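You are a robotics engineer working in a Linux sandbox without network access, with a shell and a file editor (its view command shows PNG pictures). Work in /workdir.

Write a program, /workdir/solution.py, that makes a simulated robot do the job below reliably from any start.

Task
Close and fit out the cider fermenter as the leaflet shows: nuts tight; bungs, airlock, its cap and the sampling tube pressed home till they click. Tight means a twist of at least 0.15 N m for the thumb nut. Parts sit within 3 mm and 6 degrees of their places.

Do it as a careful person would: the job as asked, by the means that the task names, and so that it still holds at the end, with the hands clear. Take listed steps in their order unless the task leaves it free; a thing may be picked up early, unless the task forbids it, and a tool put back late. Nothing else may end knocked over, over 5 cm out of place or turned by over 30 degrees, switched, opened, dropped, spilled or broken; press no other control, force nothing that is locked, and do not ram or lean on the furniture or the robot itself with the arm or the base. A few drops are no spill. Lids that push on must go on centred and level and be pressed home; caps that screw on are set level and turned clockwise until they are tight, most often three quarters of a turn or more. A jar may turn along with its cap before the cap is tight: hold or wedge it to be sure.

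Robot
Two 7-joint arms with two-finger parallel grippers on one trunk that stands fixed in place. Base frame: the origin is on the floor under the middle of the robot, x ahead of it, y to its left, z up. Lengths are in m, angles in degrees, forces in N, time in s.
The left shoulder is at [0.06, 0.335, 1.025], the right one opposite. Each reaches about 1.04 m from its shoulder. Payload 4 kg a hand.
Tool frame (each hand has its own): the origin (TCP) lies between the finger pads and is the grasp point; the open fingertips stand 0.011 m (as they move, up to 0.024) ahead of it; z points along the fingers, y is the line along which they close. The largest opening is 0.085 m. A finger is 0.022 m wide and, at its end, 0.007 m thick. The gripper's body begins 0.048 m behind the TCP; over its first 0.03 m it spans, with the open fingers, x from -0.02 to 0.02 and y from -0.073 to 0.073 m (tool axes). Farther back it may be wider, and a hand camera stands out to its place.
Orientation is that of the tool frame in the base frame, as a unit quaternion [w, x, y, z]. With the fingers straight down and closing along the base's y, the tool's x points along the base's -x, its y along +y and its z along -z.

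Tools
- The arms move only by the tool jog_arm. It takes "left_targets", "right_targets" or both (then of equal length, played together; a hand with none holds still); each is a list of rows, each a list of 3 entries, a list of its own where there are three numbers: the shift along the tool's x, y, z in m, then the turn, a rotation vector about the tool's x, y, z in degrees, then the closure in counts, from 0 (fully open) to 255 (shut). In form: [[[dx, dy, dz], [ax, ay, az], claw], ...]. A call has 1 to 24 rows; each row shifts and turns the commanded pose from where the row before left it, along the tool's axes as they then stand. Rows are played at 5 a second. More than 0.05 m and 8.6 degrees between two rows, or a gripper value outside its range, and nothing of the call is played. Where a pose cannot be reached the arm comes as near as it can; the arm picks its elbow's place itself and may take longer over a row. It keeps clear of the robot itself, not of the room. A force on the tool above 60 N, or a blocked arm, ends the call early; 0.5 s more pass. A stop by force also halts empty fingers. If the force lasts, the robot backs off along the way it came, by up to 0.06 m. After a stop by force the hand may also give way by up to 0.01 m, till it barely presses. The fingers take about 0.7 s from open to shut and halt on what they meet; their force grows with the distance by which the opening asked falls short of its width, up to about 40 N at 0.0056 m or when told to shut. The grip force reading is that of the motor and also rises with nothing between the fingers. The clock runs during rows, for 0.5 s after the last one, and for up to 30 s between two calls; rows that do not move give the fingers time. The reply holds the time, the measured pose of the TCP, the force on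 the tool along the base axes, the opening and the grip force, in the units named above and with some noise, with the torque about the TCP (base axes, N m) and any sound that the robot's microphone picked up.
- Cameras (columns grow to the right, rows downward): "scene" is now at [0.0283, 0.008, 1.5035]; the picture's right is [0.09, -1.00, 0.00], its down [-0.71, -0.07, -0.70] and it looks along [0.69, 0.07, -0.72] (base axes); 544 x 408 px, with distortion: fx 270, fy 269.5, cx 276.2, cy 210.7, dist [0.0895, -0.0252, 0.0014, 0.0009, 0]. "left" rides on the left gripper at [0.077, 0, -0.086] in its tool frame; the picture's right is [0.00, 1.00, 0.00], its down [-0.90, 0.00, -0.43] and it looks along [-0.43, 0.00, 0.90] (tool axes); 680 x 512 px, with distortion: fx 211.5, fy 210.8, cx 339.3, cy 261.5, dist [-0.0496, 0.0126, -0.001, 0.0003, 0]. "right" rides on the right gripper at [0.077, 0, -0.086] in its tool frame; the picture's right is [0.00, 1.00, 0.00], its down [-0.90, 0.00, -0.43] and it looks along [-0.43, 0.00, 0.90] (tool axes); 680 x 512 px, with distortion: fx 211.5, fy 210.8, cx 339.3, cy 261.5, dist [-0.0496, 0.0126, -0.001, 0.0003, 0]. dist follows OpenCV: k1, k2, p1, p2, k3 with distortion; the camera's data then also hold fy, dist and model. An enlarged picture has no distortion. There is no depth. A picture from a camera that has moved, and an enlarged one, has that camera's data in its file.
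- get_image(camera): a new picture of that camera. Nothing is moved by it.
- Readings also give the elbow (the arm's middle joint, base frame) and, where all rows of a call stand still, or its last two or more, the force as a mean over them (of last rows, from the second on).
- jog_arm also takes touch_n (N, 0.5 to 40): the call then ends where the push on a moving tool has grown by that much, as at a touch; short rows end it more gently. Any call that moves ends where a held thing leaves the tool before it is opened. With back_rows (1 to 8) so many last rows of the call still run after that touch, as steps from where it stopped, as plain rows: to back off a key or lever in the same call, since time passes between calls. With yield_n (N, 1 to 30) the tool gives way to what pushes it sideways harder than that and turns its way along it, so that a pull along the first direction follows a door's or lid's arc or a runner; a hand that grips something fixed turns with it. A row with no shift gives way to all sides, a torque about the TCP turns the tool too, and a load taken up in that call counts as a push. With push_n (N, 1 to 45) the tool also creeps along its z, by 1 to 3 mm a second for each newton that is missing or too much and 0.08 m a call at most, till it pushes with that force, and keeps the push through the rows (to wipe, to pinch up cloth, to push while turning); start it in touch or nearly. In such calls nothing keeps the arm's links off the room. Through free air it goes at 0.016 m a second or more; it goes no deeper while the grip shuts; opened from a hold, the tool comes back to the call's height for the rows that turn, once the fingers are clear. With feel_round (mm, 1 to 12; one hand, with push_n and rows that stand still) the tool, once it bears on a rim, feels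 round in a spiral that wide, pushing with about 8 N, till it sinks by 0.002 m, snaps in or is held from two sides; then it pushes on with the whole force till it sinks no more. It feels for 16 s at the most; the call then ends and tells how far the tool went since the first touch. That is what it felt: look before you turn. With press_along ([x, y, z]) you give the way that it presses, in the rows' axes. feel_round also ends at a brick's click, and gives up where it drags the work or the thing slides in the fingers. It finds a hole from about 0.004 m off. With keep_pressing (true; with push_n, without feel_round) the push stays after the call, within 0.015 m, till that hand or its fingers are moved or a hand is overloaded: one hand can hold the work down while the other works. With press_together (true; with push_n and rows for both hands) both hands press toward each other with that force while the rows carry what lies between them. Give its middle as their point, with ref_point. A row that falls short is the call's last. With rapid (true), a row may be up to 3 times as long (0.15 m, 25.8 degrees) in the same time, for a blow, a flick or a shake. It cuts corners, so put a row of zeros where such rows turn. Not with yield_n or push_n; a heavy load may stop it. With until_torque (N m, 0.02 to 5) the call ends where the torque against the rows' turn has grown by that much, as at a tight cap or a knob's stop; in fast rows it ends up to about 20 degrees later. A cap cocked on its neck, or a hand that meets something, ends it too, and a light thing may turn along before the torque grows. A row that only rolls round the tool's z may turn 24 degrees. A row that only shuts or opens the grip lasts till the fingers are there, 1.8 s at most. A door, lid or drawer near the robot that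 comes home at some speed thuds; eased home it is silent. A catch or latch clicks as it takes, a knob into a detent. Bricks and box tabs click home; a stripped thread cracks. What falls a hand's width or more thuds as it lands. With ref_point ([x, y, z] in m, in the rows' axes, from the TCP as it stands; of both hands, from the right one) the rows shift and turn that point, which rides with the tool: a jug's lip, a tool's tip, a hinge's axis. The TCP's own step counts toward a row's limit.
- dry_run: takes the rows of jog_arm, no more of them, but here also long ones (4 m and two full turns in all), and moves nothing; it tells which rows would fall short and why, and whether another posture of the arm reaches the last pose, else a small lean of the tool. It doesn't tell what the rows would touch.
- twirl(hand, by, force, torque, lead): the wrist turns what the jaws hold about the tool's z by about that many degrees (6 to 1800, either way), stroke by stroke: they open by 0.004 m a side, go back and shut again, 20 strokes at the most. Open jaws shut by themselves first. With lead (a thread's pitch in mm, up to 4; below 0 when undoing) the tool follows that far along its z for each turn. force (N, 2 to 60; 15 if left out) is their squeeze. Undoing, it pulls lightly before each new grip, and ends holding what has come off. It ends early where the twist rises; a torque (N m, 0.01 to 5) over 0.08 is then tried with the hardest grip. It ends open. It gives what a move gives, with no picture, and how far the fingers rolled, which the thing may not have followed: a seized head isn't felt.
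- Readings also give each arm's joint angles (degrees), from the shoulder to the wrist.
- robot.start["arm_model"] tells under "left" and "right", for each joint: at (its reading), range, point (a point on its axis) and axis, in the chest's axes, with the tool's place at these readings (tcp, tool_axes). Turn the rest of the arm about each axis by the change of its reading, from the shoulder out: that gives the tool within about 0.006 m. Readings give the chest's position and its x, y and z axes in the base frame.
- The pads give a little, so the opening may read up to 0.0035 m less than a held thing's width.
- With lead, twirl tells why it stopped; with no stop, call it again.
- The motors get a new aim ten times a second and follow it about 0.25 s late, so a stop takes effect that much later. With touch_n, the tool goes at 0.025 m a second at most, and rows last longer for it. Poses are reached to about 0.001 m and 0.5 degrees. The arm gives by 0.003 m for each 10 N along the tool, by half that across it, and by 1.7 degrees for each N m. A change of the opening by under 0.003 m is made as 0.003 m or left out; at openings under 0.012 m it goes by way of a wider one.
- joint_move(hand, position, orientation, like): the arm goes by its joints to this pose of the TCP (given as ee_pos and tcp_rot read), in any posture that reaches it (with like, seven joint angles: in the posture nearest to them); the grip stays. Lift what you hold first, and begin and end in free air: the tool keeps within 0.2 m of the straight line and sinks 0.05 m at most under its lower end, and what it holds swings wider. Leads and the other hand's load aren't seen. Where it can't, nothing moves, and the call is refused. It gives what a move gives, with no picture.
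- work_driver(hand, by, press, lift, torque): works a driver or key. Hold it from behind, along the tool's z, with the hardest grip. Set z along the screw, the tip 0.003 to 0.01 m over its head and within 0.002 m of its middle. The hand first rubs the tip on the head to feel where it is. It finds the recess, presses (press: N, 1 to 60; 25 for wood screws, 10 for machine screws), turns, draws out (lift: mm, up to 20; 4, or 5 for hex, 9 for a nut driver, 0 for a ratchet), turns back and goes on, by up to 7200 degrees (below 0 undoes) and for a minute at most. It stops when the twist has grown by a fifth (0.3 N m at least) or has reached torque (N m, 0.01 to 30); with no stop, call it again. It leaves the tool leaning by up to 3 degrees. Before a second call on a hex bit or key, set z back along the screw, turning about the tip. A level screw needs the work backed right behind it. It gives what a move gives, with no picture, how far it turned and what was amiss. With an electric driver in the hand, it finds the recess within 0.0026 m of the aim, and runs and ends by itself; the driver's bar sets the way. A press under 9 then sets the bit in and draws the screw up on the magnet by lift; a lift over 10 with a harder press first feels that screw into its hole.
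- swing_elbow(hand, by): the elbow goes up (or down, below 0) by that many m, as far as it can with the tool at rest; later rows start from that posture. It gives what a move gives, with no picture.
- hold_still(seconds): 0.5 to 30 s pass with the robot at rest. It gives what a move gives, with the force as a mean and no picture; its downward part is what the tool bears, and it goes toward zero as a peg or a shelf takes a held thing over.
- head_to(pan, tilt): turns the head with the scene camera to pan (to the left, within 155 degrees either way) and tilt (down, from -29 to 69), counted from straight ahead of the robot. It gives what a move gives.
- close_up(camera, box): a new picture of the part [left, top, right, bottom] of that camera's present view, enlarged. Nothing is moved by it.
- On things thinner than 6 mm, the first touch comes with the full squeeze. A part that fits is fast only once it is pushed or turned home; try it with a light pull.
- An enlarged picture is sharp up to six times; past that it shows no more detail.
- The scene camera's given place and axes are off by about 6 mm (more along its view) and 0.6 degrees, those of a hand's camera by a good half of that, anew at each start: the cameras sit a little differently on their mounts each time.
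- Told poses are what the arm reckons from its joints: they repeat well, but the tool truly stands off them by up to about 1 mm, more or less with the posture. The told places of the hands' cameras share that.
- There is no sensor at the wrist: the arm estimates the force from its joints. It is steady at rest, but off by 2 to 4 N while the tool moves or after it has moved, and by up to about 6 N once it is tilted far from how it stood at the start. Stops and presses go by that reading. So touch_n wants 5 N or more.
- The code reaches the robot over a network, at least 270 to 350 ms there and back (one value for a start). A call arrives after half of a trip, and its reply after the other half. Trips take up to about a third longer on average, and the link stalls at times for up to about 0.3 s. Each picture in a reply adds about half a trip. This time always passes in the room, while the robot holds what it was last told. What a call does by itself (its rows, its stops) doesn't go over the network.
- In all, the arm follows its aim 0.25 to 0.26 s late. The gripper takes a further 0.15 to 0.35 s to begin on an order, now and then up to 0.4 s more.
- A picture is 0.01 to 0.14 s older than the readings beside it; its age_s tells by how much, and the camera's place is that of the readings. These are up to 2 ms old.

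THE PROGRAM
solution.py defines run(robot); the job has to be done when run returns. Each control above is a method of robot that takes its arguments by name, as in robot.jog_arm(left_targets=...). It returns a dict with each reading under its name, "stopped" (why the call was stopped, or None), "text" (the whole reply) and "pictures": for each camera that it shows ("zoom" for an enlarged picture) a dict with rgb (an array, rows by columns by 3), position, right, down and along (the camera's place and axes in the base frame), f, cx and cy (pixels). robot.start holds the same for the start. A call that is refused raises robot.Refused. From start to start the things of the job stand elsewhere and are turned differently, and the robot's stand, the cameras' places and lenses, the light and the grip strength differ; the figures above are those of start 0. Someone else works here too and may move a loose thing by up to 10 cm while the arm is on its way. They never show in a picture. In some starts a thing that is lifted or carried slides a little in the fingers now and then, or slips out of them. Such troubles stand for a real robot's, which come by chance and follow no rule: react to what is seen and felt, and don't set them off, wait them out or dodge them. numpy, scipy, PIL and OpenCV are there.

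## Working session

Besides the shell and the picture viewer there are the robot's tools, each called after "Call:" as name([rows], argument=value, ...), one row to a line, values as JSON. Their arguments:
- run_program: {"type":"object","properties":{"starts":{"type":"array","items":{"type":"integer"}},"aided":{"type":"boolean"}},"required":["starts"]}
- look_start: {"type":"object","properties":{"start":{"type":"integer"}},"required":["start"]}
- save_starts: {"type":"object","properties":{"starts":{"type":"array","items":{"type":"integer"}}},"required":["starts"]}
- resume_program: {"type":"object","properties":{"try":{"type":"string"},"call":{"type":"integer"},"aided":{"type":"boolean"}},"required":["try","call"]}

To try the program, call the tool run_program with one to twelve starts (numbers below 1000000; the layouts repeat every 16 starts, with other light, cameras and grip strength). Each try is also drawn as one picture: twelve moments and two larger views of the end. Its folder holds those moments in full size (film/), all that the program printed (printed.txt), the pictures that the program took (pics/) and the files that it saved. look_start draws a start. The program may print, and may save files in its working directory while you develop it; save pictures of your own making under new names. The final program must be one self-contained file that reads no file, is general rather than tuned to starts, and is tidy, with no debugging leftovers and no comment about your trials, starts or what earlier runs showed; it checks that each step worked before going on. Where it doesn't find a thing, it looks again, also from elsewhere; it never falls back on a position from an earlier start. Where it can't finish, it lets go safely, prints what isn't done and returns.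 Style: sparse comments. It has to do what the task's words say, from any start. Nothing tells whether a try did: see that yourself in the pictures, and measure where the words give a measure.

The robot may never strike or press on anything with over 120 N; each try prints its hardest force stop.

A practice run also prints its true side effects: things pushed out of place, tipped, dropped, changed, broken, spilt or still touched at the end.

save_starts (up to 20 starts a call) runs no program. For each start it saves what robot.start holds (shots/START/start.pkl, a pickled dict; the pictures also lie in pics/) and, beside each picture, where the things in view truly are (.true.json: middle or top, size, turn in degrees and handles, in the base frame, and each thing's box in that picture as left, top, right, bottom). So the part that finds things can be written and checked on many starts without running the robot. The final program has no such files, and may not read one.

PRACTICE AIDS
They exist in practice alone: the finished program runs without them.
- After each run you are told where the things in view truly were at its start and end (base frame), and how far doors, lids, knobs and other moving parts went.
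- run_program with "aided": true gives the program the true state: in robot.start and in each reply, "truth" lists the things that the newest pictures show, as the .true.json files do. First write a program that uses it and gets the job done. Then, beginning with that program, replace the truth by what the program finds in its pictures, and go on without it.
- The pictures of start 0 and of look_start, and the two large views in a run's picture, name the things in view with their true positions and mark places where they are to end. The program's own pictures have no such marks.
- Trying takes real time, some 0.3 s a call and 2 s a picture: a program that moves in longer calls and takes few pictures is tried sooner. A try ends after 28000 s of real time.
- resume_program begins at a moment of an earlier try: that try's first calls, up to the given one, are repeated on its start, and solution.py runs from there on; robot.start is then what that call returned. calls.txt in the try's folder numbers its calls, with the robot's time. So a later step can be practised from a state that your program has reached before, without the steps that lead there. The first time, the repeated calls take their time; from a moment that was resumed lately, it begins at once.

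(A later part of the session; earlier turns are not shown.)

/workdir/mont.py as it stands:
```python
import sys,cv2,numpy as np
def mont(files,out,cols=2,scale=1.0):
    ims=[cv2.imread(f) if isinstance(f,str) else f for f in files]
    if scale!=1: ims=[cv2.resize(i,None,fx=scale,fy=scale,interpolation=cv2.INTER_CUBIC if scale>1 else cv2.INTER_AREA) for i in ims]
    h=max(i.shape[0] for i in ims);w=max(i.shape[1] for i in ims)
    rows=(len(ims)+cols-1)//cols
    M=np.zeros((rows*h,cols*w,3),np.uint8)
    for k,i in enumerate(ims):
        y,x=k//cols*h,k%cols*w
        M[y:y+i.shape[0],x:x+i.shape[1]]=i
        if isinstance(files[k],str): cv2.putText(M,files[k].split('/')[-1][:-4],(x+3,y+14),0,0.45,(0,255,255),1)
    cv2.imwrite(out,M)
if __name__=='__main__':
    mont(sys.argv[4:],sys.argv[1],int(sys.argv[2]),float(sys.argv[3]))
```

Call:
run_program(starts=[50,52,69,55,59,61,62,51], aided=true)

```text
start 50: the program ran to its end; ended at 630 s after 318 calls; force stops 0; side effects: none; picture: runs/026_start50/film.png
truly, at the start (base frame, m): cider fermenter middle [0.68, -0.015, 0.828], turned -76.0 degrees; seal ring middle [0.814, -0.378, 0.754], turned -31.0 degrees; fermenter lid middle [0.751, 0.336, 0.771], turned -87.0 degrees; airlock bell middle [0.632, -0.346, 0.767], turned -174.0 degrees; thermometer middle [0.904, -0.285, 0.798], turned -151.0 degrees; thumb nut middle [0.516, 0.272, 0.749], turned -58.0 degrees; thumb nut middle [0.574, 0.154, 0.749], turned 80.0 degrees; red bung middle [0.607, 0.433, 0.764], turned -87.0 degrees; blue bung middle [0.61, 0.381, 0.764], turned -87.0 degrees; yellow bung middle [0.698, 0.48, 0.753], turned -133.0 degrees; airlock body middle [0.835, -0.253, 0.763], turned -31.0 degrees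; airlock cap middle [0.56, -0.347, 0.762], turned -54.0 degrees; sampling tube middle [0.686, -0.199, 0.81], turned -91.0 degrees
truly, at the end (base frame, m): cider fermenter middle [0.68, -0.015, 0.828], turned -76.0 degrees; seal ring middle [0.67, -0.022, 0.892], turned -46.0 degrees; fermenter lid middle [0.751, 0.336, 0.771], turned -87.0 degrees; airlock bell middle [0.632, -0.346, 0.767], turned -174.0 degrees; thermometer middle [0.904, -0.285, 0.798], turned -151.0 degrees; thumb nut middle [0.516, 0.272, 0.749], turned -58.0 degrees; thumb nut middle [0.574, 0.154, 0.749], turned 80.0 degrees; red bung middle [0.607, 0.433, 0.764], turned -87.0 degrees; blue bung middle [0.61, 0.381, 0.764], turned -87.0 degrees; yellow bung middle [0.698, 0.48, 0.753], turned -133.0 degrees; airlock body middle [0.835, -0.253, 0.763], turned -31.0 degrees; airlock cap middle [0.56, -0.347, 0.762], turned -54.0 degrees; sampling tube middle [0.686, -0.199, 0.81], turned -91.0 degrees; lid board middle [0.707, 0.333, 0.752], turned -87.0 degrees
fitted 0 troubles 6 [] t 630.3 cpu 60

start 52: the program ran to its end; ended at 475 s after 223 calls; force stops 0; side effects: none; picture: runs/026_start52/film.png
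truly, at the start (base frame, m): cider fermenter middle [0.706, 0.022, 0.828], turned -90.0 degrees; seal ring middle [0.809, -0.425, 0.754], turned -126.0 degrees; fermenter lid middle [0.752, 0.336, 0.771], turned -90.0 degrees; airlock bell middle [0.637, -0.374, 0.767], turned -111.0 degrees; thermometer middle [0.844, -0.281, 0.76], turned -24.0 degrees; thumb nut middle [0.519, 0.215, 0.749], turned 135.0 degrees; thumb nut middle [0.69, 0.159, 0.749], turned 111.0 degrees; red bung middle [0.612, 0.44, 0.764], turned -90.0 degrees; blue bung middle [0.613, 0.388, 0.764], turned -90.0 degrees; yellow bung middle [0.549, 0.306, 0.753], turned 37.0 degrees; airlock body middle [0.58, 0.105, 0.756], turned -153.0 degrees; airlock cap middle [0.587, -0.324, 0.762], turned 80.0 degrees; sampling tube middle [0.721, -0.214, 0.81], turned -96.0 degrees
truly, at the end (base frame, m): cider fermenter middle [0.706, 0.022, 0.828], turned -90.0 degrees; seal ring middle [0.694, 0.023, 0.89], turned -108.0 degrees; fermenter lid middle [0.708, 0.022, 0.904], turned -90.0 degrees; airlock bell middle [0.637, -0.374, 0.767], turned -111.0 degrees; thermometer middle [0.844, -0.281, 0.76], turned -24.0 degrees; thumb nut middle [0.519, 0.215, 0.749], turned 135.0 degrees; thumb nut middle [0.765, 0.241, 0.762], turned 25.0 degrees; red bung middle [0.625, 0.425, 0.764], turned -94.0 degrees; blue bung middle [0.621, 0.373, 0.764], turned -94.0 degrees; yellow bung middle [0.549, 0.306, 0.753], turned 37.0 degrees; airlock body middle [0.58, 0.105, 0.756], turned -153.0 degrees; airlock cap middle [0.587, -0.324, 0.762], turned 80.0 degrees; sampling tube middle [0.721, -0.214, 0.81], turned -96.0 degrees
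fitted 2 troubles 6 [] t 474.8 cpu 75

start 69: the program ran to its end; ended at 1941 s after 786 calls; force stops 0; side effects: none; picture: runs/026_start69/film.png
truly, at the start (base frame, m): cider fermenter middle [0.668, 0.11, 0.828], turned -92.0 degrees; seal ring middle [0.809, -0.214, 0.754], turned -177.0 degrees; fermenter lid middle [0.775, 0.407, 0.771], turned -97.0 degrees; airlock bell middle [0.746, -0.335, 0.757], turned -105.0 degrees; thermometer middle [0.638, 0.007, 0.798], turned 37.0 degrees; thumb nut middle [0.605, 0.275, 0.749], turned -21.0 degrees; thumb nut middle [0.724, 0.261, 0.751], turned 179.0 degrees; red bung middle [0.651, 0.529, 0.764], turned -97.0 degrees; blue bung middle [0.644, 0.478, 0.764], turned -97.0 degrees; yellow bung middle [0.535, 0.549, 0.753], turned 33.0 degrees; airlock body middle [0.755, -0.04, 0.766], turned -119.0 degrees; airlock cap middle [0.553, -0.265, 0.762], turned 100.0 degrees; sampling tube middle [0.702, -0.061, 0.81], turned -95.0 degrees; airlock board middle [0.694, -0.156, 0.78], turned -95.0 degrees
truly, at the end (base frame, m): cider fermenter middle [0.668, 0.109, 0.828], turned -92.0 degrees; seal ring middle [0.655, 0.11, 0.89], turned -130.0 degrees; fermenter lid middle [0.67, 0.109, 0.904], turned -92.0 degrees; airlock bell middle [0.686, 0.107, 0.964], turned -92.0 degrees; thermometer middle [0.641, 0.137, 0.89], turned -142.0 degrees; thumb nut middle [0.659, 0.193, 0.912], turned -168.0 degrees; thumb nut middle [0.652, 0.027, 0.912], turned -44.0 degrees; red bung middle [0.686, 0.108, 0.913], turned -99.0 degrees; blue bung middle [0.641, 0.137, 0.913], turned -143.0 degrees; yellow bung middle [0.639, 0.083, 0.913], turned -9.0 degrees; airlock body middle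 [0.686, 0.108, 0.94], turned -20.0 degrees; airlock cap middle [0.686, 0.108, 0.975], turned 130.0 degrees; sampling tube middle [0.639, 0.083, 0.897], turned -96.0 degrees; lid board middle [0.731, 0.413, 0.752], turned -97.0 degrees
fitted 12 troubles 4 [] t 1941.2 cpu 191

start 55: the program ran to its end; ended at 1555 s after 588 calls; force stops 0; side effects: none; picture: runs/026_start55/film.png
truly, at the start (base frame, m): cider fermenter middle [0.676, 0.001, 0.828], turned -108.0 degrees; seal ring middle [0.822, -0.328, 0.754], turned -103.0 degrees; fermenter lid middle [0.772, 0.336, 0.771], turned -88.0 degrees; airlock bell middle [0.565, -0.293, 0.767], turned -141.0 degrees; thermometer middle [0.831, -0.225, 0.761], turned -22.0 degrees; thumb nut middle [0.514, 0.066, 0.749], turned 106.0 degrees; thumb nut middle [0.558, 0.164, 0.749], turned -61.0 degrees; red bung middle [0.629, 0.437, 0.764], turned -88.0 degrees; blue bung middle [0.631, 0.385, 0.764], turned -88.0 degrees; yellow bung middle [0.586, 0.511, 0.753], turned 147.0 degrees; airlock body middle [0.579, -0.217, 0.766], turned 56.0 degrees; airlock cap middle [0.618, -0.339, 0.762], turned -95.0 degrees; sampling tube middle [0.678, -0.183, 0.81], turned -86.0 degrees; lid board middle [0.728, 0.335, 0.752], turned -88.0 degrees; airlock board middle [0.686, -0.278, 0.78], turned -86.0 degrees
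truly, at the end (base frame, m): cider fermenter middle [0.676, 0.002, 0.828], turned -107.0 degrees; seal ring middle [0.665, 0.006, 0.89], turned -121.0 degrees; fermenter lid middle [0.678, 0.001, 0.904], turned -107.0 degrees; airlock bell middle [0.694, -0.003, 0.964], turned -112.0 degrees; thermometer middle [0.657, 0.036, 0.89], turned -146.0 degrees; thumb nut middle [0.64, -0.074, 0.912], turned 24.0 degrees; thumb nut middle [0.689, 0.085, 0.912], turned -89.0 degrees; red bung middle [0.694, -0.004, 0.913], turned -100.0 degrees; blue bung middle [0.657, 0.036, 0.913], turned -100.0 degrees; yellow bung middle [0.641, -0.016, 0.913], turned 125.0 degrees; airlock body middle [0.694, -0.004, 0.94], turned -19.0 degrees; airlock cap middle [0.694, -0.004, 0.975], turned -97.0 degrees; sampling tube middle [0.642, -0.016, 0.897], turned -89.0 degrees
fitted 12 troubles 1 [] t 1554.6 cpu 154

start 59: the program ran to its end; ended at 1772 s after 670 calls; force stops 0; side effects: none; picture: runs/026_start59/film.png
truly, at the start (base frame, m): cider fermenter middle [0.702, -0.005, 0.828], turned -90.0 degrees; seal ring middle [0.781, -0.324, 0.754], turned 85.0 degrees; fermenter lid middle [0.75, 0.338, 0.771], turned -89.0 degrees; airlock bell middle [0.606, -0.36, 0.767], turned -55.0 degrees; thermometer middle [0.731, -0.199, 0.761], turned -29.0 degrees; thumb nut middle [0.758, 0.154, 0.749], turned -140.0 degrees; thumb nut middle [0.674, 0.192, 0.753], turned -19.0 degrees; red bung middle [0.609, 0.441, 0.764], turned -89.0 degrees; blue bung middle [0.61, 0.389, 0.764], turned -89.0 degrees; yellow bung middle [0.545, 0.351, 0.753], turned 180.0 degrees; airlock body middle [0.624, -0.238, 0.766], turned -85.0 degrees; airlock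 cap middle [0.586, -0.436, 0.76], turned -100.0 degrees; sampling tube middle [0.672, -0.193, 0.81], turned -86.0 degrees; airlock board middle [0.678, -0.288, 0.78], turned -86.0 degrees; lid board middle [0.705, 0.338, 0.752], turned -89.0 degrees
truly, at the end (base frame, m): cider fermenter middle [0.702, -0.005, 0.828], turned -90.0 degrees; seal ring middle [0.69, -0.005, 0.89], turned 129.0 degrees; fermenter lid middle [0.705, -0.005, 0.904], turned -90.0 degrees; airlock bell middle [0.721, -0.005, 0.964], turned -23.0 degrees; thermometer middle [0.675, 0.021, 0.89], turned 125.0 degrees; thumb nut middle [0.69, 0.078, 0.912], turned 178.0 degrees; thumb nut middle [0.69, -0.088, 0.912], turned 111.0 degrees; red bung middle [0.721, -0.005, 0.913], turned -99.0 degrees; blue bung middle [0.675, 0.022, 0.913], turned -98.0 degrees; yellow bung middle [0.675, -0.032, 0.913], turned 173.0 degrees; airlock body middle [0.721, -0.005, 0.94], turned -154.0 degrees; airlock cap middle [0.721, -0.005, 0.975], turned -98.0 degrees; sampling tube middle [0.675, -0.032, 0.897], turned -90.0 degrees; lid board middle [0.705, 0.338, 0.752], turned -89.0 degrees
fitted 12 troubles 4 [] t 1771.9 cpu 160

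start 61: the program ran to its end; ended at 1519 s after 555 calls; force stops 0; side effects: none; picture: runs/026_start61/film.png
truly, at the start (base frame, m): cider fermenter middle [0.713, 0.056, 0.828], turned -97.0 degrees; seal ring middle [0.79, -0.456, 0.754], turned 47.0 degrees; fermenter lid middle [0.794, 0.325, 0.771], turned -90.0 degrees; airlock bell middle [0.675, -0.354, 0.767], turned -159.0 degrees; thermometer middle [0.828, -0.184, 0.756], turned -33.0 degrees; thumb nut middle [0.579, 0.237, 0.749], turned 139.0 degrees; thumb nut middle [0.684, -0.118, 0.749], turned 104.0 degrees; red bung middle [0.655, 0.43, 0.764], turned -90.0 degrees; blue bung middle [0.655, 0.378, 0.764], turned -90.0 degrees; yellow bung middle [0.627, 0.484, 0.753], turned -98.0 degrees; airlock body middle [0.582, -0.11, 0.756], turned -71.0 degrees; airlock cap middle [0.613, -0.367, 0.762], turned 37.0 degrees; sampling tube middle [0.748, -0.216, 0.81], turned -98.0 degrees; airlock board middle [0.735, -0.31, 0.78], turned -98.0 degrees
truly, at the end (base frame, m): cider fermenter middle [0.714, 0.055, 0.828], turned -98.0 degrees; seal ring middle [0.702, 0.057, 0.89], turned 119.0 degrees; fermenter lid middle [0.716, 0.055, 0.904], turned -98.0 degrees; airlock bell middle [0.733, 0.054, 0.964], turned -167.0 degrees; thermometer middle [0.691, 0.085, 0.89], turned -76.0 degrees; thumb nut middle [0.713, 0.139, 0.912], turned 109.0 degrees; thumb nut middle [0.691, -0.025, 0.912], turned 69.0 degrees; red bung middle [0.733, 0.052, 0.913], turned -90.0 degrees; blue bung middle [0.69, 0.085, 0.913], turned -96.0 degrees; yellow bung middle [0.683, 0.032, 0.913], turned -137.0 degrees; airlock body middle [0.732, 0.052, 0.94], turned 110.0 degrees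; airlock cap middle [0.732, 0.052, 0.975], turned 19.0 degrees; sampling tube middle [0.683, 0.032, 0.897], turned -76.0 degrees
fitted 12 troubles 0 [] t 1518.9 cpu 138

start 62: the program ran to its end; ended at 2199 s after 897 calls; force stops 0; side effects: none; picture: runs/026_start62/film.png
truly, at the start (base frame, m): cider fermenter middle [0.69, 0.145, 0.828], turned -91.0 degrees; seal ring middle [0.83, -0.278, 0.754], turned 120.0 degrees; fermenter lid middle [0.751, 0.426, 0.771], turned -94.0 degrees; airlock bell middle [0.511, -0.228, 0.757], turned -25.0 degrees; thermometer middle [0.925, -0.136, 0.751], turned 1.0 degrees; thumb nut middle [0.659, 0.302, 0.759], turned 102.0 degrees; thumb nut middle [0.575, 0.288, 0.752], turned 37.0 degrees; red bung middle [0.619, 0.541, 0.764], turned -94.0 degrees; blue bung middle [0.615, 0.489, 0.764], turned -94.0 degrees; yellow bung middle [0.518, 0.55, 0.753], turned 100.0 degrees; airlock body middle [0.675, -0.03, 0.756], turned 37.0 degrees; airlock cap middle [0.595, -0.268, 0.762], turned -118.0 degrees; sampling tube middle [0.72, -0.12, 0.81], turned -99.0 degrees; lid board middle [0.707, 0.429, 0.752], turned -94.0 degrees
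truly, at the end (base frame, m): cider fermenter middle [0.69, 0.145, 0.828], turned -91.0 degrees; seal ring middle [0.679, 0.146, 0.89], turned 178.0 degrees; fermenter lid middle [0.692, 0.145, 0.904], turned -91.0 degrees; airlock bell middle [0.71, 0.144, 0.964], turned 35.0 degrees; thermometer middle [0.928, -0.136, 0.751], turned 1.0 degrees; thumb nut middle [0.676, 0.062, 0.912], turned -141.0 degrees; thumb nut middle [0.68, 0.228, 0.912], turned 90.0 degrees; red bung middle [0.709, 0.144, 0.913], turned -132.0 degrees; blue bung middle [0.663, 0.172, 0.913], turned -122.0 degrees; yellow bung middle [0.662, 0.119, 0.913], turned 71.0 degrees; airlock body middle [0.709, 0.144, 0.94], turned 161.0 degrees; airlock cap middle [0.71, 0.144, 0.975], turned -89.0 degrees; sampling tube middle [0.72, -0.12, 0.81], turned -99.0 degrees; lid board middle [0.707, 0.429, 0.752], turned -94.0 degrees
fitted 10 troubles 7 [] t 2198.6 cpu 203

start 51: the program ran to its end; ended at 1561 s after 570 calls; force stops 0; side effects: none; picture: runs/026_start51/film.png
truly, at the start (base frame, m): cider fermenter middle [0.665, 0.078, 0.828], turned -84.0 degrees; seal ring middle [0.812, -0.285, 0.754], turned 66.0 degrees; fermenter lid middle [0.744, 0.375, 0.771], turned -90.0 degrees; airlock bell middle [0.624, -0.249, 0.767], turned -110.0 degrees; thermometer middle [0.727, -0.146, 0.756], turned -162.0 degrees; thumb nut middle [0.815, 0.202, 0.749], turned 143.0 degrees; thumb nut middle [0.521, 0.191, 0.749], turned 28.0 degrees; red bung middle [0.605, 0.48, 0.764], turned -90.0 degrees; blue bung middle [0.605, 0.428, 0.764], turned -90.0 degrees; yellow bung middle [0.548, 0.541, 0.753], turned -120.0 degrees; airlock body middle [0.84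, -0.066, 0.756], turned 88.0 degrees; airlock cap middle [0.608, -0.377, 0.762], turned 57.0 degrees; sampling tube middle [0.66, -0.172, 0.81], turned -86.0 degrees; lid board middle [0.7, 0.375, 0.752], turned -90.0 degrees; airlock board middle [0.668, -0.267, 0.78], turned -86.0 degrees
truly, at the end (base frame, m): cider fermenter middle [0.665, 0.078, 0.828], turned -83.0 degrees; seal ring middle [0.653, 0.078, 0.89], turned 92.0 degrees; fermenter lid middle [0.667, 0.078, 0.904], turned -83.0 degrees; airlock bell middle [0.684, 0.08, 0.964], turned -133.0 degrees; thermometer middle [0.634, 0.101, 0.89], turned 101.0 degrees; thumb nut middle [0.663, -0.006, 0.912], turned 86.0 degrees; thumb nut middle [0.644, 0.159, 0.912], turned 70.0 degrees; red bung middle [0.684, 0.08, 0.913], turned -114.0 degrees; blue bung middle [0.634, 0.101, 0.913], turned -113.0 degrees; yellow bung middle [0.641, 0.048, 0.913], turned -151.0 degrees; airlock body middle [0.684, 0.08, 0.94], turned -99.0 degrees; airlock cap middle [0.684, 0.08, 0.975], turned 49.0 degrees; sampling tube middle [0.641, 0.048, 0.897], turned -79.0 degrees; lid board middle [0.7, 0.375, 0.752], turned -90.0 degrees
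fitted 12 troubles 1 [] t 1561.0 cpu 143
```

```bash
cd /workdir
for s in 50 52 69 55 59 62 51; do echo "=== $s"; grep -A1 "^Trouble" runs/026_start$s/out.txt | grep -v '^--' | sed 's/:[0-9]*//g; s/ < w//g' | paste - - | cut -c1-200; done; cut -c1-170 runs/026_start50/out.txt | head -50
```

```text
=== 50
Trouble the right hand did not get to its place (stopped in row 2 (right hand) the held thing left the tool; the commanded pose is now the measured one).	      at settle < bring < install Trouble call
Trouble 'seal ring'.	      at inspect < is_home < recover KeyError call 71
Trouble the seal ring was not found.	      at find < locate < fetch < install Trouble call 133
Trouble the seal ring was not found.	      at find < locate < fetch < install Trouble call 194
Trouble the seal ring was not found.	      at find < locate < fetch < install Trouble call 255
Trouble the seal ring was not found.	      at find < locate < fetch < install Trouble call 316
=== 52
Trouble the left arm was stopped on its way stopped (left hand) the held thing left the tool; the commanded pose is now the measured one.	      at travel < stand_off < bring < install Trouble call 128
Trouble the fingers met something on their way to the first nut.	      at close_in < seize < take < fetch < install Trouble call 148
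Trouble the fingers met something on their way to the first nut.	      at close_in < seize < take < fetch < install Trouble call 163
Trouble the fingers met something on their way to the first nut.	      at close_in < seize < take < fetch < install Trouble call 180
Trouble the fingers missed the first nut.	      at seize < take < fetch < install Trouble call 195
Trouble the first nut could not be made out.	      at locate < fetch < install Trouble call 220
=== 69
Trouble the fingers met something on their way to the airlock body.	      at close_in < seize < take < fetch < install Trouble call 447
Trouble the fingers met something on their way to the airlock body.	      at close_in < seize < take < fetch < install Trouble call 462
Trouble the fingers met something on their way to the airlock body.	      at close_in < seize < take < fetch < install Trouble call 478
Trouble the right hand did not get to its place (None).	      at settle < close_in < seize < take < fetch < install Trouble call 496
=== 55
Trouble the thermometer is not where it was.	      at close_in < seize < pass_over < take < fetch < install Trouble call 477
=== 59
Trouble the fingers met something on their way to the second nut.	      at close_in < seize < take < fetch < install Trouble call 172
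Trouble the fingers met something on their way to the second nut.	      at close_in < seize < take < fetch < install Trouble call 193
Trouble the fingers met something on their way to the second nut.	      at close_in < seize < take < fetch < install Trouble call 210
Trouble the airlock cap is not where it was.	      at close_in < seize < take < fetch < install Trouble call 487
=== 62
Trouble the fingers met something on their way to the first nut.	      at close_in < seize < pass_over < take < fetch < install Trouble call 158
Trouble the thermometer was not found.	      at find < locate < fetch < install Trouble call 574
Trouble the thermometer was not found.	      at find < locate < fetch < install Trouble call 638
Trouble the thermometer was not found.	      at find < locate < fetch < install Trouble call 702
Trouble the thermometer was not found.	      at find < locate < fetch < install Trouble call 766
Trouble the thermometer was not found.	      at find < locate < fetch < install Trouble call 830
Trouble the thermometer was not found.	      at find < locate < fetch < install Trouble call 894
=== 51
Trouble the lid slipped out of the fingers.	      at check_load < take < fetch < install Trouble call 95
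== checkpoint survey: call 51 t=110.7 cpu=46
   locate seal ring [ 0.815 -0.378  0.753] m0.58 err [ 0.6 -0.3 -0.5] tilt 0/0 # 55
   choose seal ring c2.0 right tilt 0 w11  # 55
   seize right ('seal ring', 0.0107) # 62
seal ring right 0.0107 lean 0 167.0
Trouble: the right hand did not get to its place (stopped in row 2 (right hand): the held thing left the tool; the commanded pose is now the measured one).
      at settle:1069 < bring:2086 < install:2328 Trouble call 67
== checkpoint trouble: call 67 t=173.9 cpu=47
Trouble: 'seal ring'.
      at inspect:2248 < is_home:2270 < w:2503 < recover:2375 KeyError call 71
== checkpoint trouble: call 71 t=179.2 cpu=48
Trouble: the seal ring was not found.
      at find:1650 < w:2503 < locate:1674 < w:2503 < fetch:1884 < install:2324 Trouble call 133
== checkpoint trouble: call 133 t=295.1 cpu=51
Trouble: the seal ring was not found.
      at find:1650 < w:2503 < locate:1674 < w:2503 < fetch:1884 < install:2324 Trouble call 194
== checkpoint trouble: call 194 t=404.3 cpu=54
Trouble: the seal ring was not found.
      at find:1650 < w:2503 < locate:1674 < w:2503 < fetch:1884 < install:2324 Trouble call 255
== checkpoint trouble: call 255 t=512.7 cpu=57
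Trouble: the seal ring was not found.
      at find:1650 < w:2503 < locate:1674 < w:2503 < fetch:1884 < install:2324 Trouble call 316
== checkpoint trouble: call 316 t=623.0 cpu=60
GIVING UP it failed too often
```

```bash
cd /workdir/runs/026_start52 && sed -n '/checkpoint lid/,$p' out.txt | grep -v "^      at\|^==" | cut -c1-170; grep "^#12[2-9]\|^#14[2-8]\|^#16[0-3]\|^#17[7-9]\|^#19[1-5]" log.txt | sed 's/q=\[[^]]*\]//; s/M=\[[^]]*\]//; s/.like.: [^]]*\]//' | cut -c1-220; ls p01[2-9]*.png p02*.png | tr '\n' ' '
```

```text
   choose first nut c0.2 left tilt 5 w27  # 112
   choose second nut c1.9 left tilt 20 w27  # 112
   choose first nut c1.7 left tilt 20 w27  # 112
   choose second nut c0.2 right tilt 5 w27  # 112
   locate first nut [0.69  0.159 0.749] m0.51 err [ 0.5 -0.   0.4] tilt 1/0 # 117
   choose first nut c1.7 left tilt 20 w27  # 117
   seize left ('first nut', 0.0249) # 124
first nut left 0.0249 lean 19 282.0
Trouble: the left arm was stopped on its way: stopped (left hand): the held thing left the tool; the commanded pose is now the measured one.
   find first nut [0.761  0.2681 0.7577] # 135
   locate first nut [0.76  0.268 0.761] m0.56 err [ 0.3  0.2 -1. ] tilt 93/90 # 140
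   choose first nut c4.3 left tilt 35 w27  # 140
Trouble: the fingers met something on their way to the first nut.
   locate first nut [0.762 0.262 0.762] m0.55 err [ 0.9 -1.  -0.5] tilt 92/90 # 155
   choose first nut c5.8 left tilt 35 w27  # 155
Trouble: the fingers met something on their way to the first nut.
   locate first nut [0.763 0.262 0.761] m0.58 err [ 0.8  0.7 -1.2] tilt 91/90 # 170
   choose first nut c6.9 left tilt 45 w27  # 170
Trouble: the fingers met something on their way to the first nut.
   locate first nut [0.764 0.259 0.762] m0.59 err [ 0.8 -1.   0.3] tilt 91/90 # 185
   choose first nut c6.4 left tilt 35 w27  # 185
Trouble: the fingers missed the first nut.
   find first nut [0.8665 0.4649 0.7529] # 206
   find first nut [0.6873 0.4485 0.7519] # 215
Trouble: the first nut could not be made out.
GIVING UP it failed too often
#122 jog_arm left {} rows=1 t=274.6 p=[0.6914, 0.1719, 0.7942]  F=[-0.6, -0.4, 0.9]  gap=0.0365 gf=0.0 | 
#123 jog_arm left {'touch_n': 7} rows=9 t=277.3 p=[0.6905, 0.164, 0.77]  F=[1.4, 0.6, 1.7]  gap=0.0365 gf=0.1 | 
#124 jog_arm left {} rows=2 t=279.0 p=[0.6903, 0.1641, 0.7697]  F=[-0.8, 0.7, 2.3]  gap=0.0249 gf=43.7 | 
#125 jog_arm left {} rows=2 t=280.2 p=[0.69, 0.1642, 0.7833]  F=[0.2, -0.5, 0.2]  gap=0.0249 gf=44.1 | 
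#126 jog_arm left {} rows=5 t=282.0 p=[0.7265, 0.2006, 0.8132]  F=[0.1, -2.3, -0.5]  gap=0.0249 gf=43.9 | 
#127 joint_move left {'position': [0.727, 0.239, 0.894], } rows=0 t=286.2 p=[0.7267, 0.2389, 0.8936]  F=[0.8, -1.5, 0.6]  gap=0.0249 gf=44.4 | 
#128 joint_move left {'position': [0.744, 0.23, 0.939], } rows=0 t=289.8 p=[0.7381, 0.2325, 0.9207]  F=[0.8, -2.7, 1.5]  gap=0.0 gf=35.4 | heard: thud ; stopped (left hand): the held thing left the tool; the commanded po
#129 hold_still  {'seconds': 1.0}
#142 joint_move left {'position': [0.776, 0.467, 0.914], } rows=0 t=316.6 p=[0.7761, 0.4673, 0.9143]  F=[0.5, -0.1, -1.1]  gap=0.0369 gf=0.0 | 
#143 joint_move left {'position': [0.72, 0.325, 0.805], } rows=0 t=318.9 p=[0.7197, 0.3254, 0.8053]  F=[-0.2, 2.6, -2.7]  gap=0.0369 gf=0.1 | 
#144 jog_arm left {} rows=1 t=319.9 p=[0.7273, 0.3147, 0.7979]  F=[-0.8, 0.9, -1.0]  gap=0.0369 gf=0.0 | 
#145 close_up  {'camera': 'left', 'box': [282, 225, 395, 310]}
#146 jog_arm left {} rows=2 t=321.8 p=[0.7396, 0.2995, 0.7877]  F=[-0.1, 1.0, -1.7]  gap=0.0369 gf=0.1 | 
#147 jog_arm left {'touch_n': 7} rows=9 t=324.4 p=[0.7474, 0.2887, 0.7787]  F=[-0.4, 1.3, -2.0]  gap=0.0369 gf=0.3 | stopped in row 9 (left hand): the force on the tool changed by as much as was asked; the commanded pose
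#148 jog_arm left {} rows=5 t=326.1 p=[0.7227, 0.3234, 0.8072]  F=[1.3, 1.0, -2.0]  gap=0.0369 gf=0.0 | 
#160 close_up  {'camera': 'left', 'box': [282, 225, 395, 311]}
#161 jog_arm left {} rows=2 t=352.5 p=[0.7405, 0.2943, 0.7882]  F=[0.8, 2.1, -2.9]  gap=0.0369 gf=0.1 | 
#162 jog_arm left {'touch_n': 7} rows=9 t=354.8 p=[0.7477, 0.2855, 0.7802]  F=[0.9, 1.0, -2.4]  gap=0.0369 gf=0.0 | stopped in row 8 (left hand): the force on the tool changed by as much as was asked; the commanded pose 
#163 jog_arm left {} rows=5 t=356.6 p=[0.724, 0.3198, 0.8085]  F=[1.4, 1.2, -2.2]  gap=0.0369 gf=0.0 | 
#177 close_up  {'camera': 'left', 'box': [283, 228, 396, 313]}
#178 jog_arm left {} rows=1 t=381.9 p=[0.7439, 0.2878, 0.7979]  F=[-0.2, 0.5, -0.9]  gap=0.0369 gf=0.1 | 
#179 jog_arm left {'touch_n': 7} rows=9 t=384.6 p=[0.7525, 0.2776, 0.7852]  F=[0.7, 1.6, -1.5]  gap=0.0369 gf=0.1 | stopped in row 9 (left hand): the force on the tool changed by as much as was asked; the commanded pose 
#191 jog_arm left {} rows=2 t=410.7 p=[0.7479, 0.2963, 0.792]  F=[0.2, 1.5, -0.6]  gap=0.0369 gf=0.1 | 
#192 jog_arm left {'touch_n': 7} rows=9 t=413.3 p=[0.7576, 0.2782, 0.7796]  F=[1.0, 2.6, 0.3]  gap=0.0372 gf=1.4 | 
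#193 jog_arm left {} rows=2 t=415.6 p=[0.7578, 0.2783, 0.7837]  F=[-0.1, 4.4, 5.9]  gap=0.0 gf=32.9 | 
#194 jog_arm left {} rows=2 t=417.8 p=[0.7582, 0.2784, 0.7835]  F=[1.2, 0.9, -1.7]  gap=0.0369 gf=0.1 | 
#195 jog_arm left {} rows=5 t=419.6 p=[0.7372, 0.3242, 0.8153]  F=[-1.9, 1.3, -2.0]  gap=0.0369 gf=0.1 | 
p0121.png p0133.png p0135.png p0137.png p0140.png p0145.png p0152.png p0155.png p0160.png p0167.png p0170.png p0175.png p0177.png p0183.png p0185.png p0190.png p0199.png p0202.png p0204.png p0206.png p0208.png p0211.png p0213.png p0215.png p0217.png p0220.png 
```

```bash
cd /workdir/runs/026_start52 && python3 ../../mont.py /tmp/m.png 4 0.55 p0121.png p0137.png p0140.png p0145.png p0160.png p0177.png p0190.png p0199.png p0202.png p0208.png p0217.png p0220.png; grep "try first" log.txt | tail -32 | cut -c1-120
```

```text
   try first nut [204, 206] at [0.5879 0.1796 0.7485] tilt 105 share 0.19 col 0.69 merit 0.19
   try first nut [204, 206] at [0.582  0.1817 0.7477] tilt 66 share 0.47 col 0.94 merit 0.40
   try first nut [204, 206] at [0.5939 0.1982 0.7631] tilt 77 share 0.21 col 0.28 merit 0.15
   try first nut [204, 206] at [0.8665 0.4649 0.7529] tilt 0 share 0.66 col 0.42 merit 0.51
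   try first nut [204, 206] at [0.872  0.4752 0.7468] tilt 180 share 0.46 col 1.00 merit 0.41
   try first nut [204, 206] at [0.6219 0.3727 0.7676] tilt 3 share 0.71 col 0.10 merit 0.15
   try first nut [204, 206] at [0.6219 0.3736 0.7666] tilt 6 share 0.59 col 0.20 merit 0.31
   try first nut [204, 206] at [0.6266 0.3693 0.767 ] tilt 21 share 0.34 col 0.19 merit 0.17
   try first nut [204, 206] at [0.6216 0.3736 0.7661] tilt 0 share 0.67 col 0.09 merit 0.14
   try first nut [208, 211] at [0.8662 0.4684 0.7387] tilt 0 share 0.02 col 0.06 merit 0.00
   try first nut [213, 215] at [0.6908 0.4742 0.7621] tilt 111 share 0.35 col 0.42 merit 0.31
   try first nut [213, 215] at [0.6887 0.4746 0.7558] tilt 49 share 0.46 col 0.84 merit 0.39
   try first nut [213, 215] at [0.6874 0.4757 0.7483] tilt 68 share 0.39 col 0.87 merit 0.33
   try first nut [213, 215] at [0.6879 0.443  0.7639] tilt 126 share 0.77 col 0.83 merit 0.65
   try first nut [213, 215] at [0.6873 0.4485 0.7519] tilt 26 share 0.68 col 1.00 merit 0.57
   try first nut [213, 215] at [0.7007 0.4277 0.7736] tilt 35 share 0.13 col 0.30 merit 0.10
   try first nut [213, 215] at [0.7634 0.232  0.7533] tilt 50 share 0.54 col 0.72 merit 0.45
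   try first nut [213, 215] at [0.7641 0.2399 0.7593] tilt 53 share 0.33 col 0.88 merit 0.28
   try first nut [213, 215] at [0.7636 0.2405 0.7564] tilt 16 share 0.51 col 0.86 merit 0.43
   try first nut [213, 215] at [0.7647 0.2466 0.7603] tilt 0 share 0.34 col 0.83 merit 0.30
   try first nut [213, 215] at [0.7625 0.2281 0.7528] tilt 180 share 0.32 col 0.40 merit 0.24
   try first nut [213, 215] at [0.7414 0.2738 0.7609] tilt 109 share 0.30 col 0.99 merit 0.25
   try first nut [213, 215] at [0.7351 0.2739 0.7598] tilt 65 share 0.67 col 0.95 merit 0.57
   try first nut [213, 215] at [0.7345 0.277  0.7563] tilt 60 share 0.40 col 0.97 merit 0.34
   try first nut [217, 220] at [0.6975 0.4365 0.7424] tilt 20 share 0.08 col 0.00 merit 0.00
   try first nut [217, 220] at [0.7743 0.5788 0.7561] tilt 24 share 0.08 col 0.55 merit 0.07
   try first nut [217, 220] at [0.7789 0.5809 0.7511] tilt 54 share 0.27 col 0.41 merit 0.19
   try first nut [217, 220] at [0.7819 0.594  0.752 ] tilt 93 share 0.11 col 0.60 merit 0.09
   try first nut [217, 220] at [0.7804 0.5892 0.7501] tilt 0 share 0.12 col 0.57 merit 0.10
   try first nut [217, 220] at [0.7889 0.6076 0.7502] tilt 30 share 0.55 col 0.81 merit 0.47
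   try first nut [217, 220] at [0.7767 0.5957 0.7526] tilt 49 share 0.17 col 0.50 merit 0.14
   try first nut [217, 220] at [0.7802 0.6062 0.7458] tilt 0 share 0.16 col 0.64 merit 0.15
```

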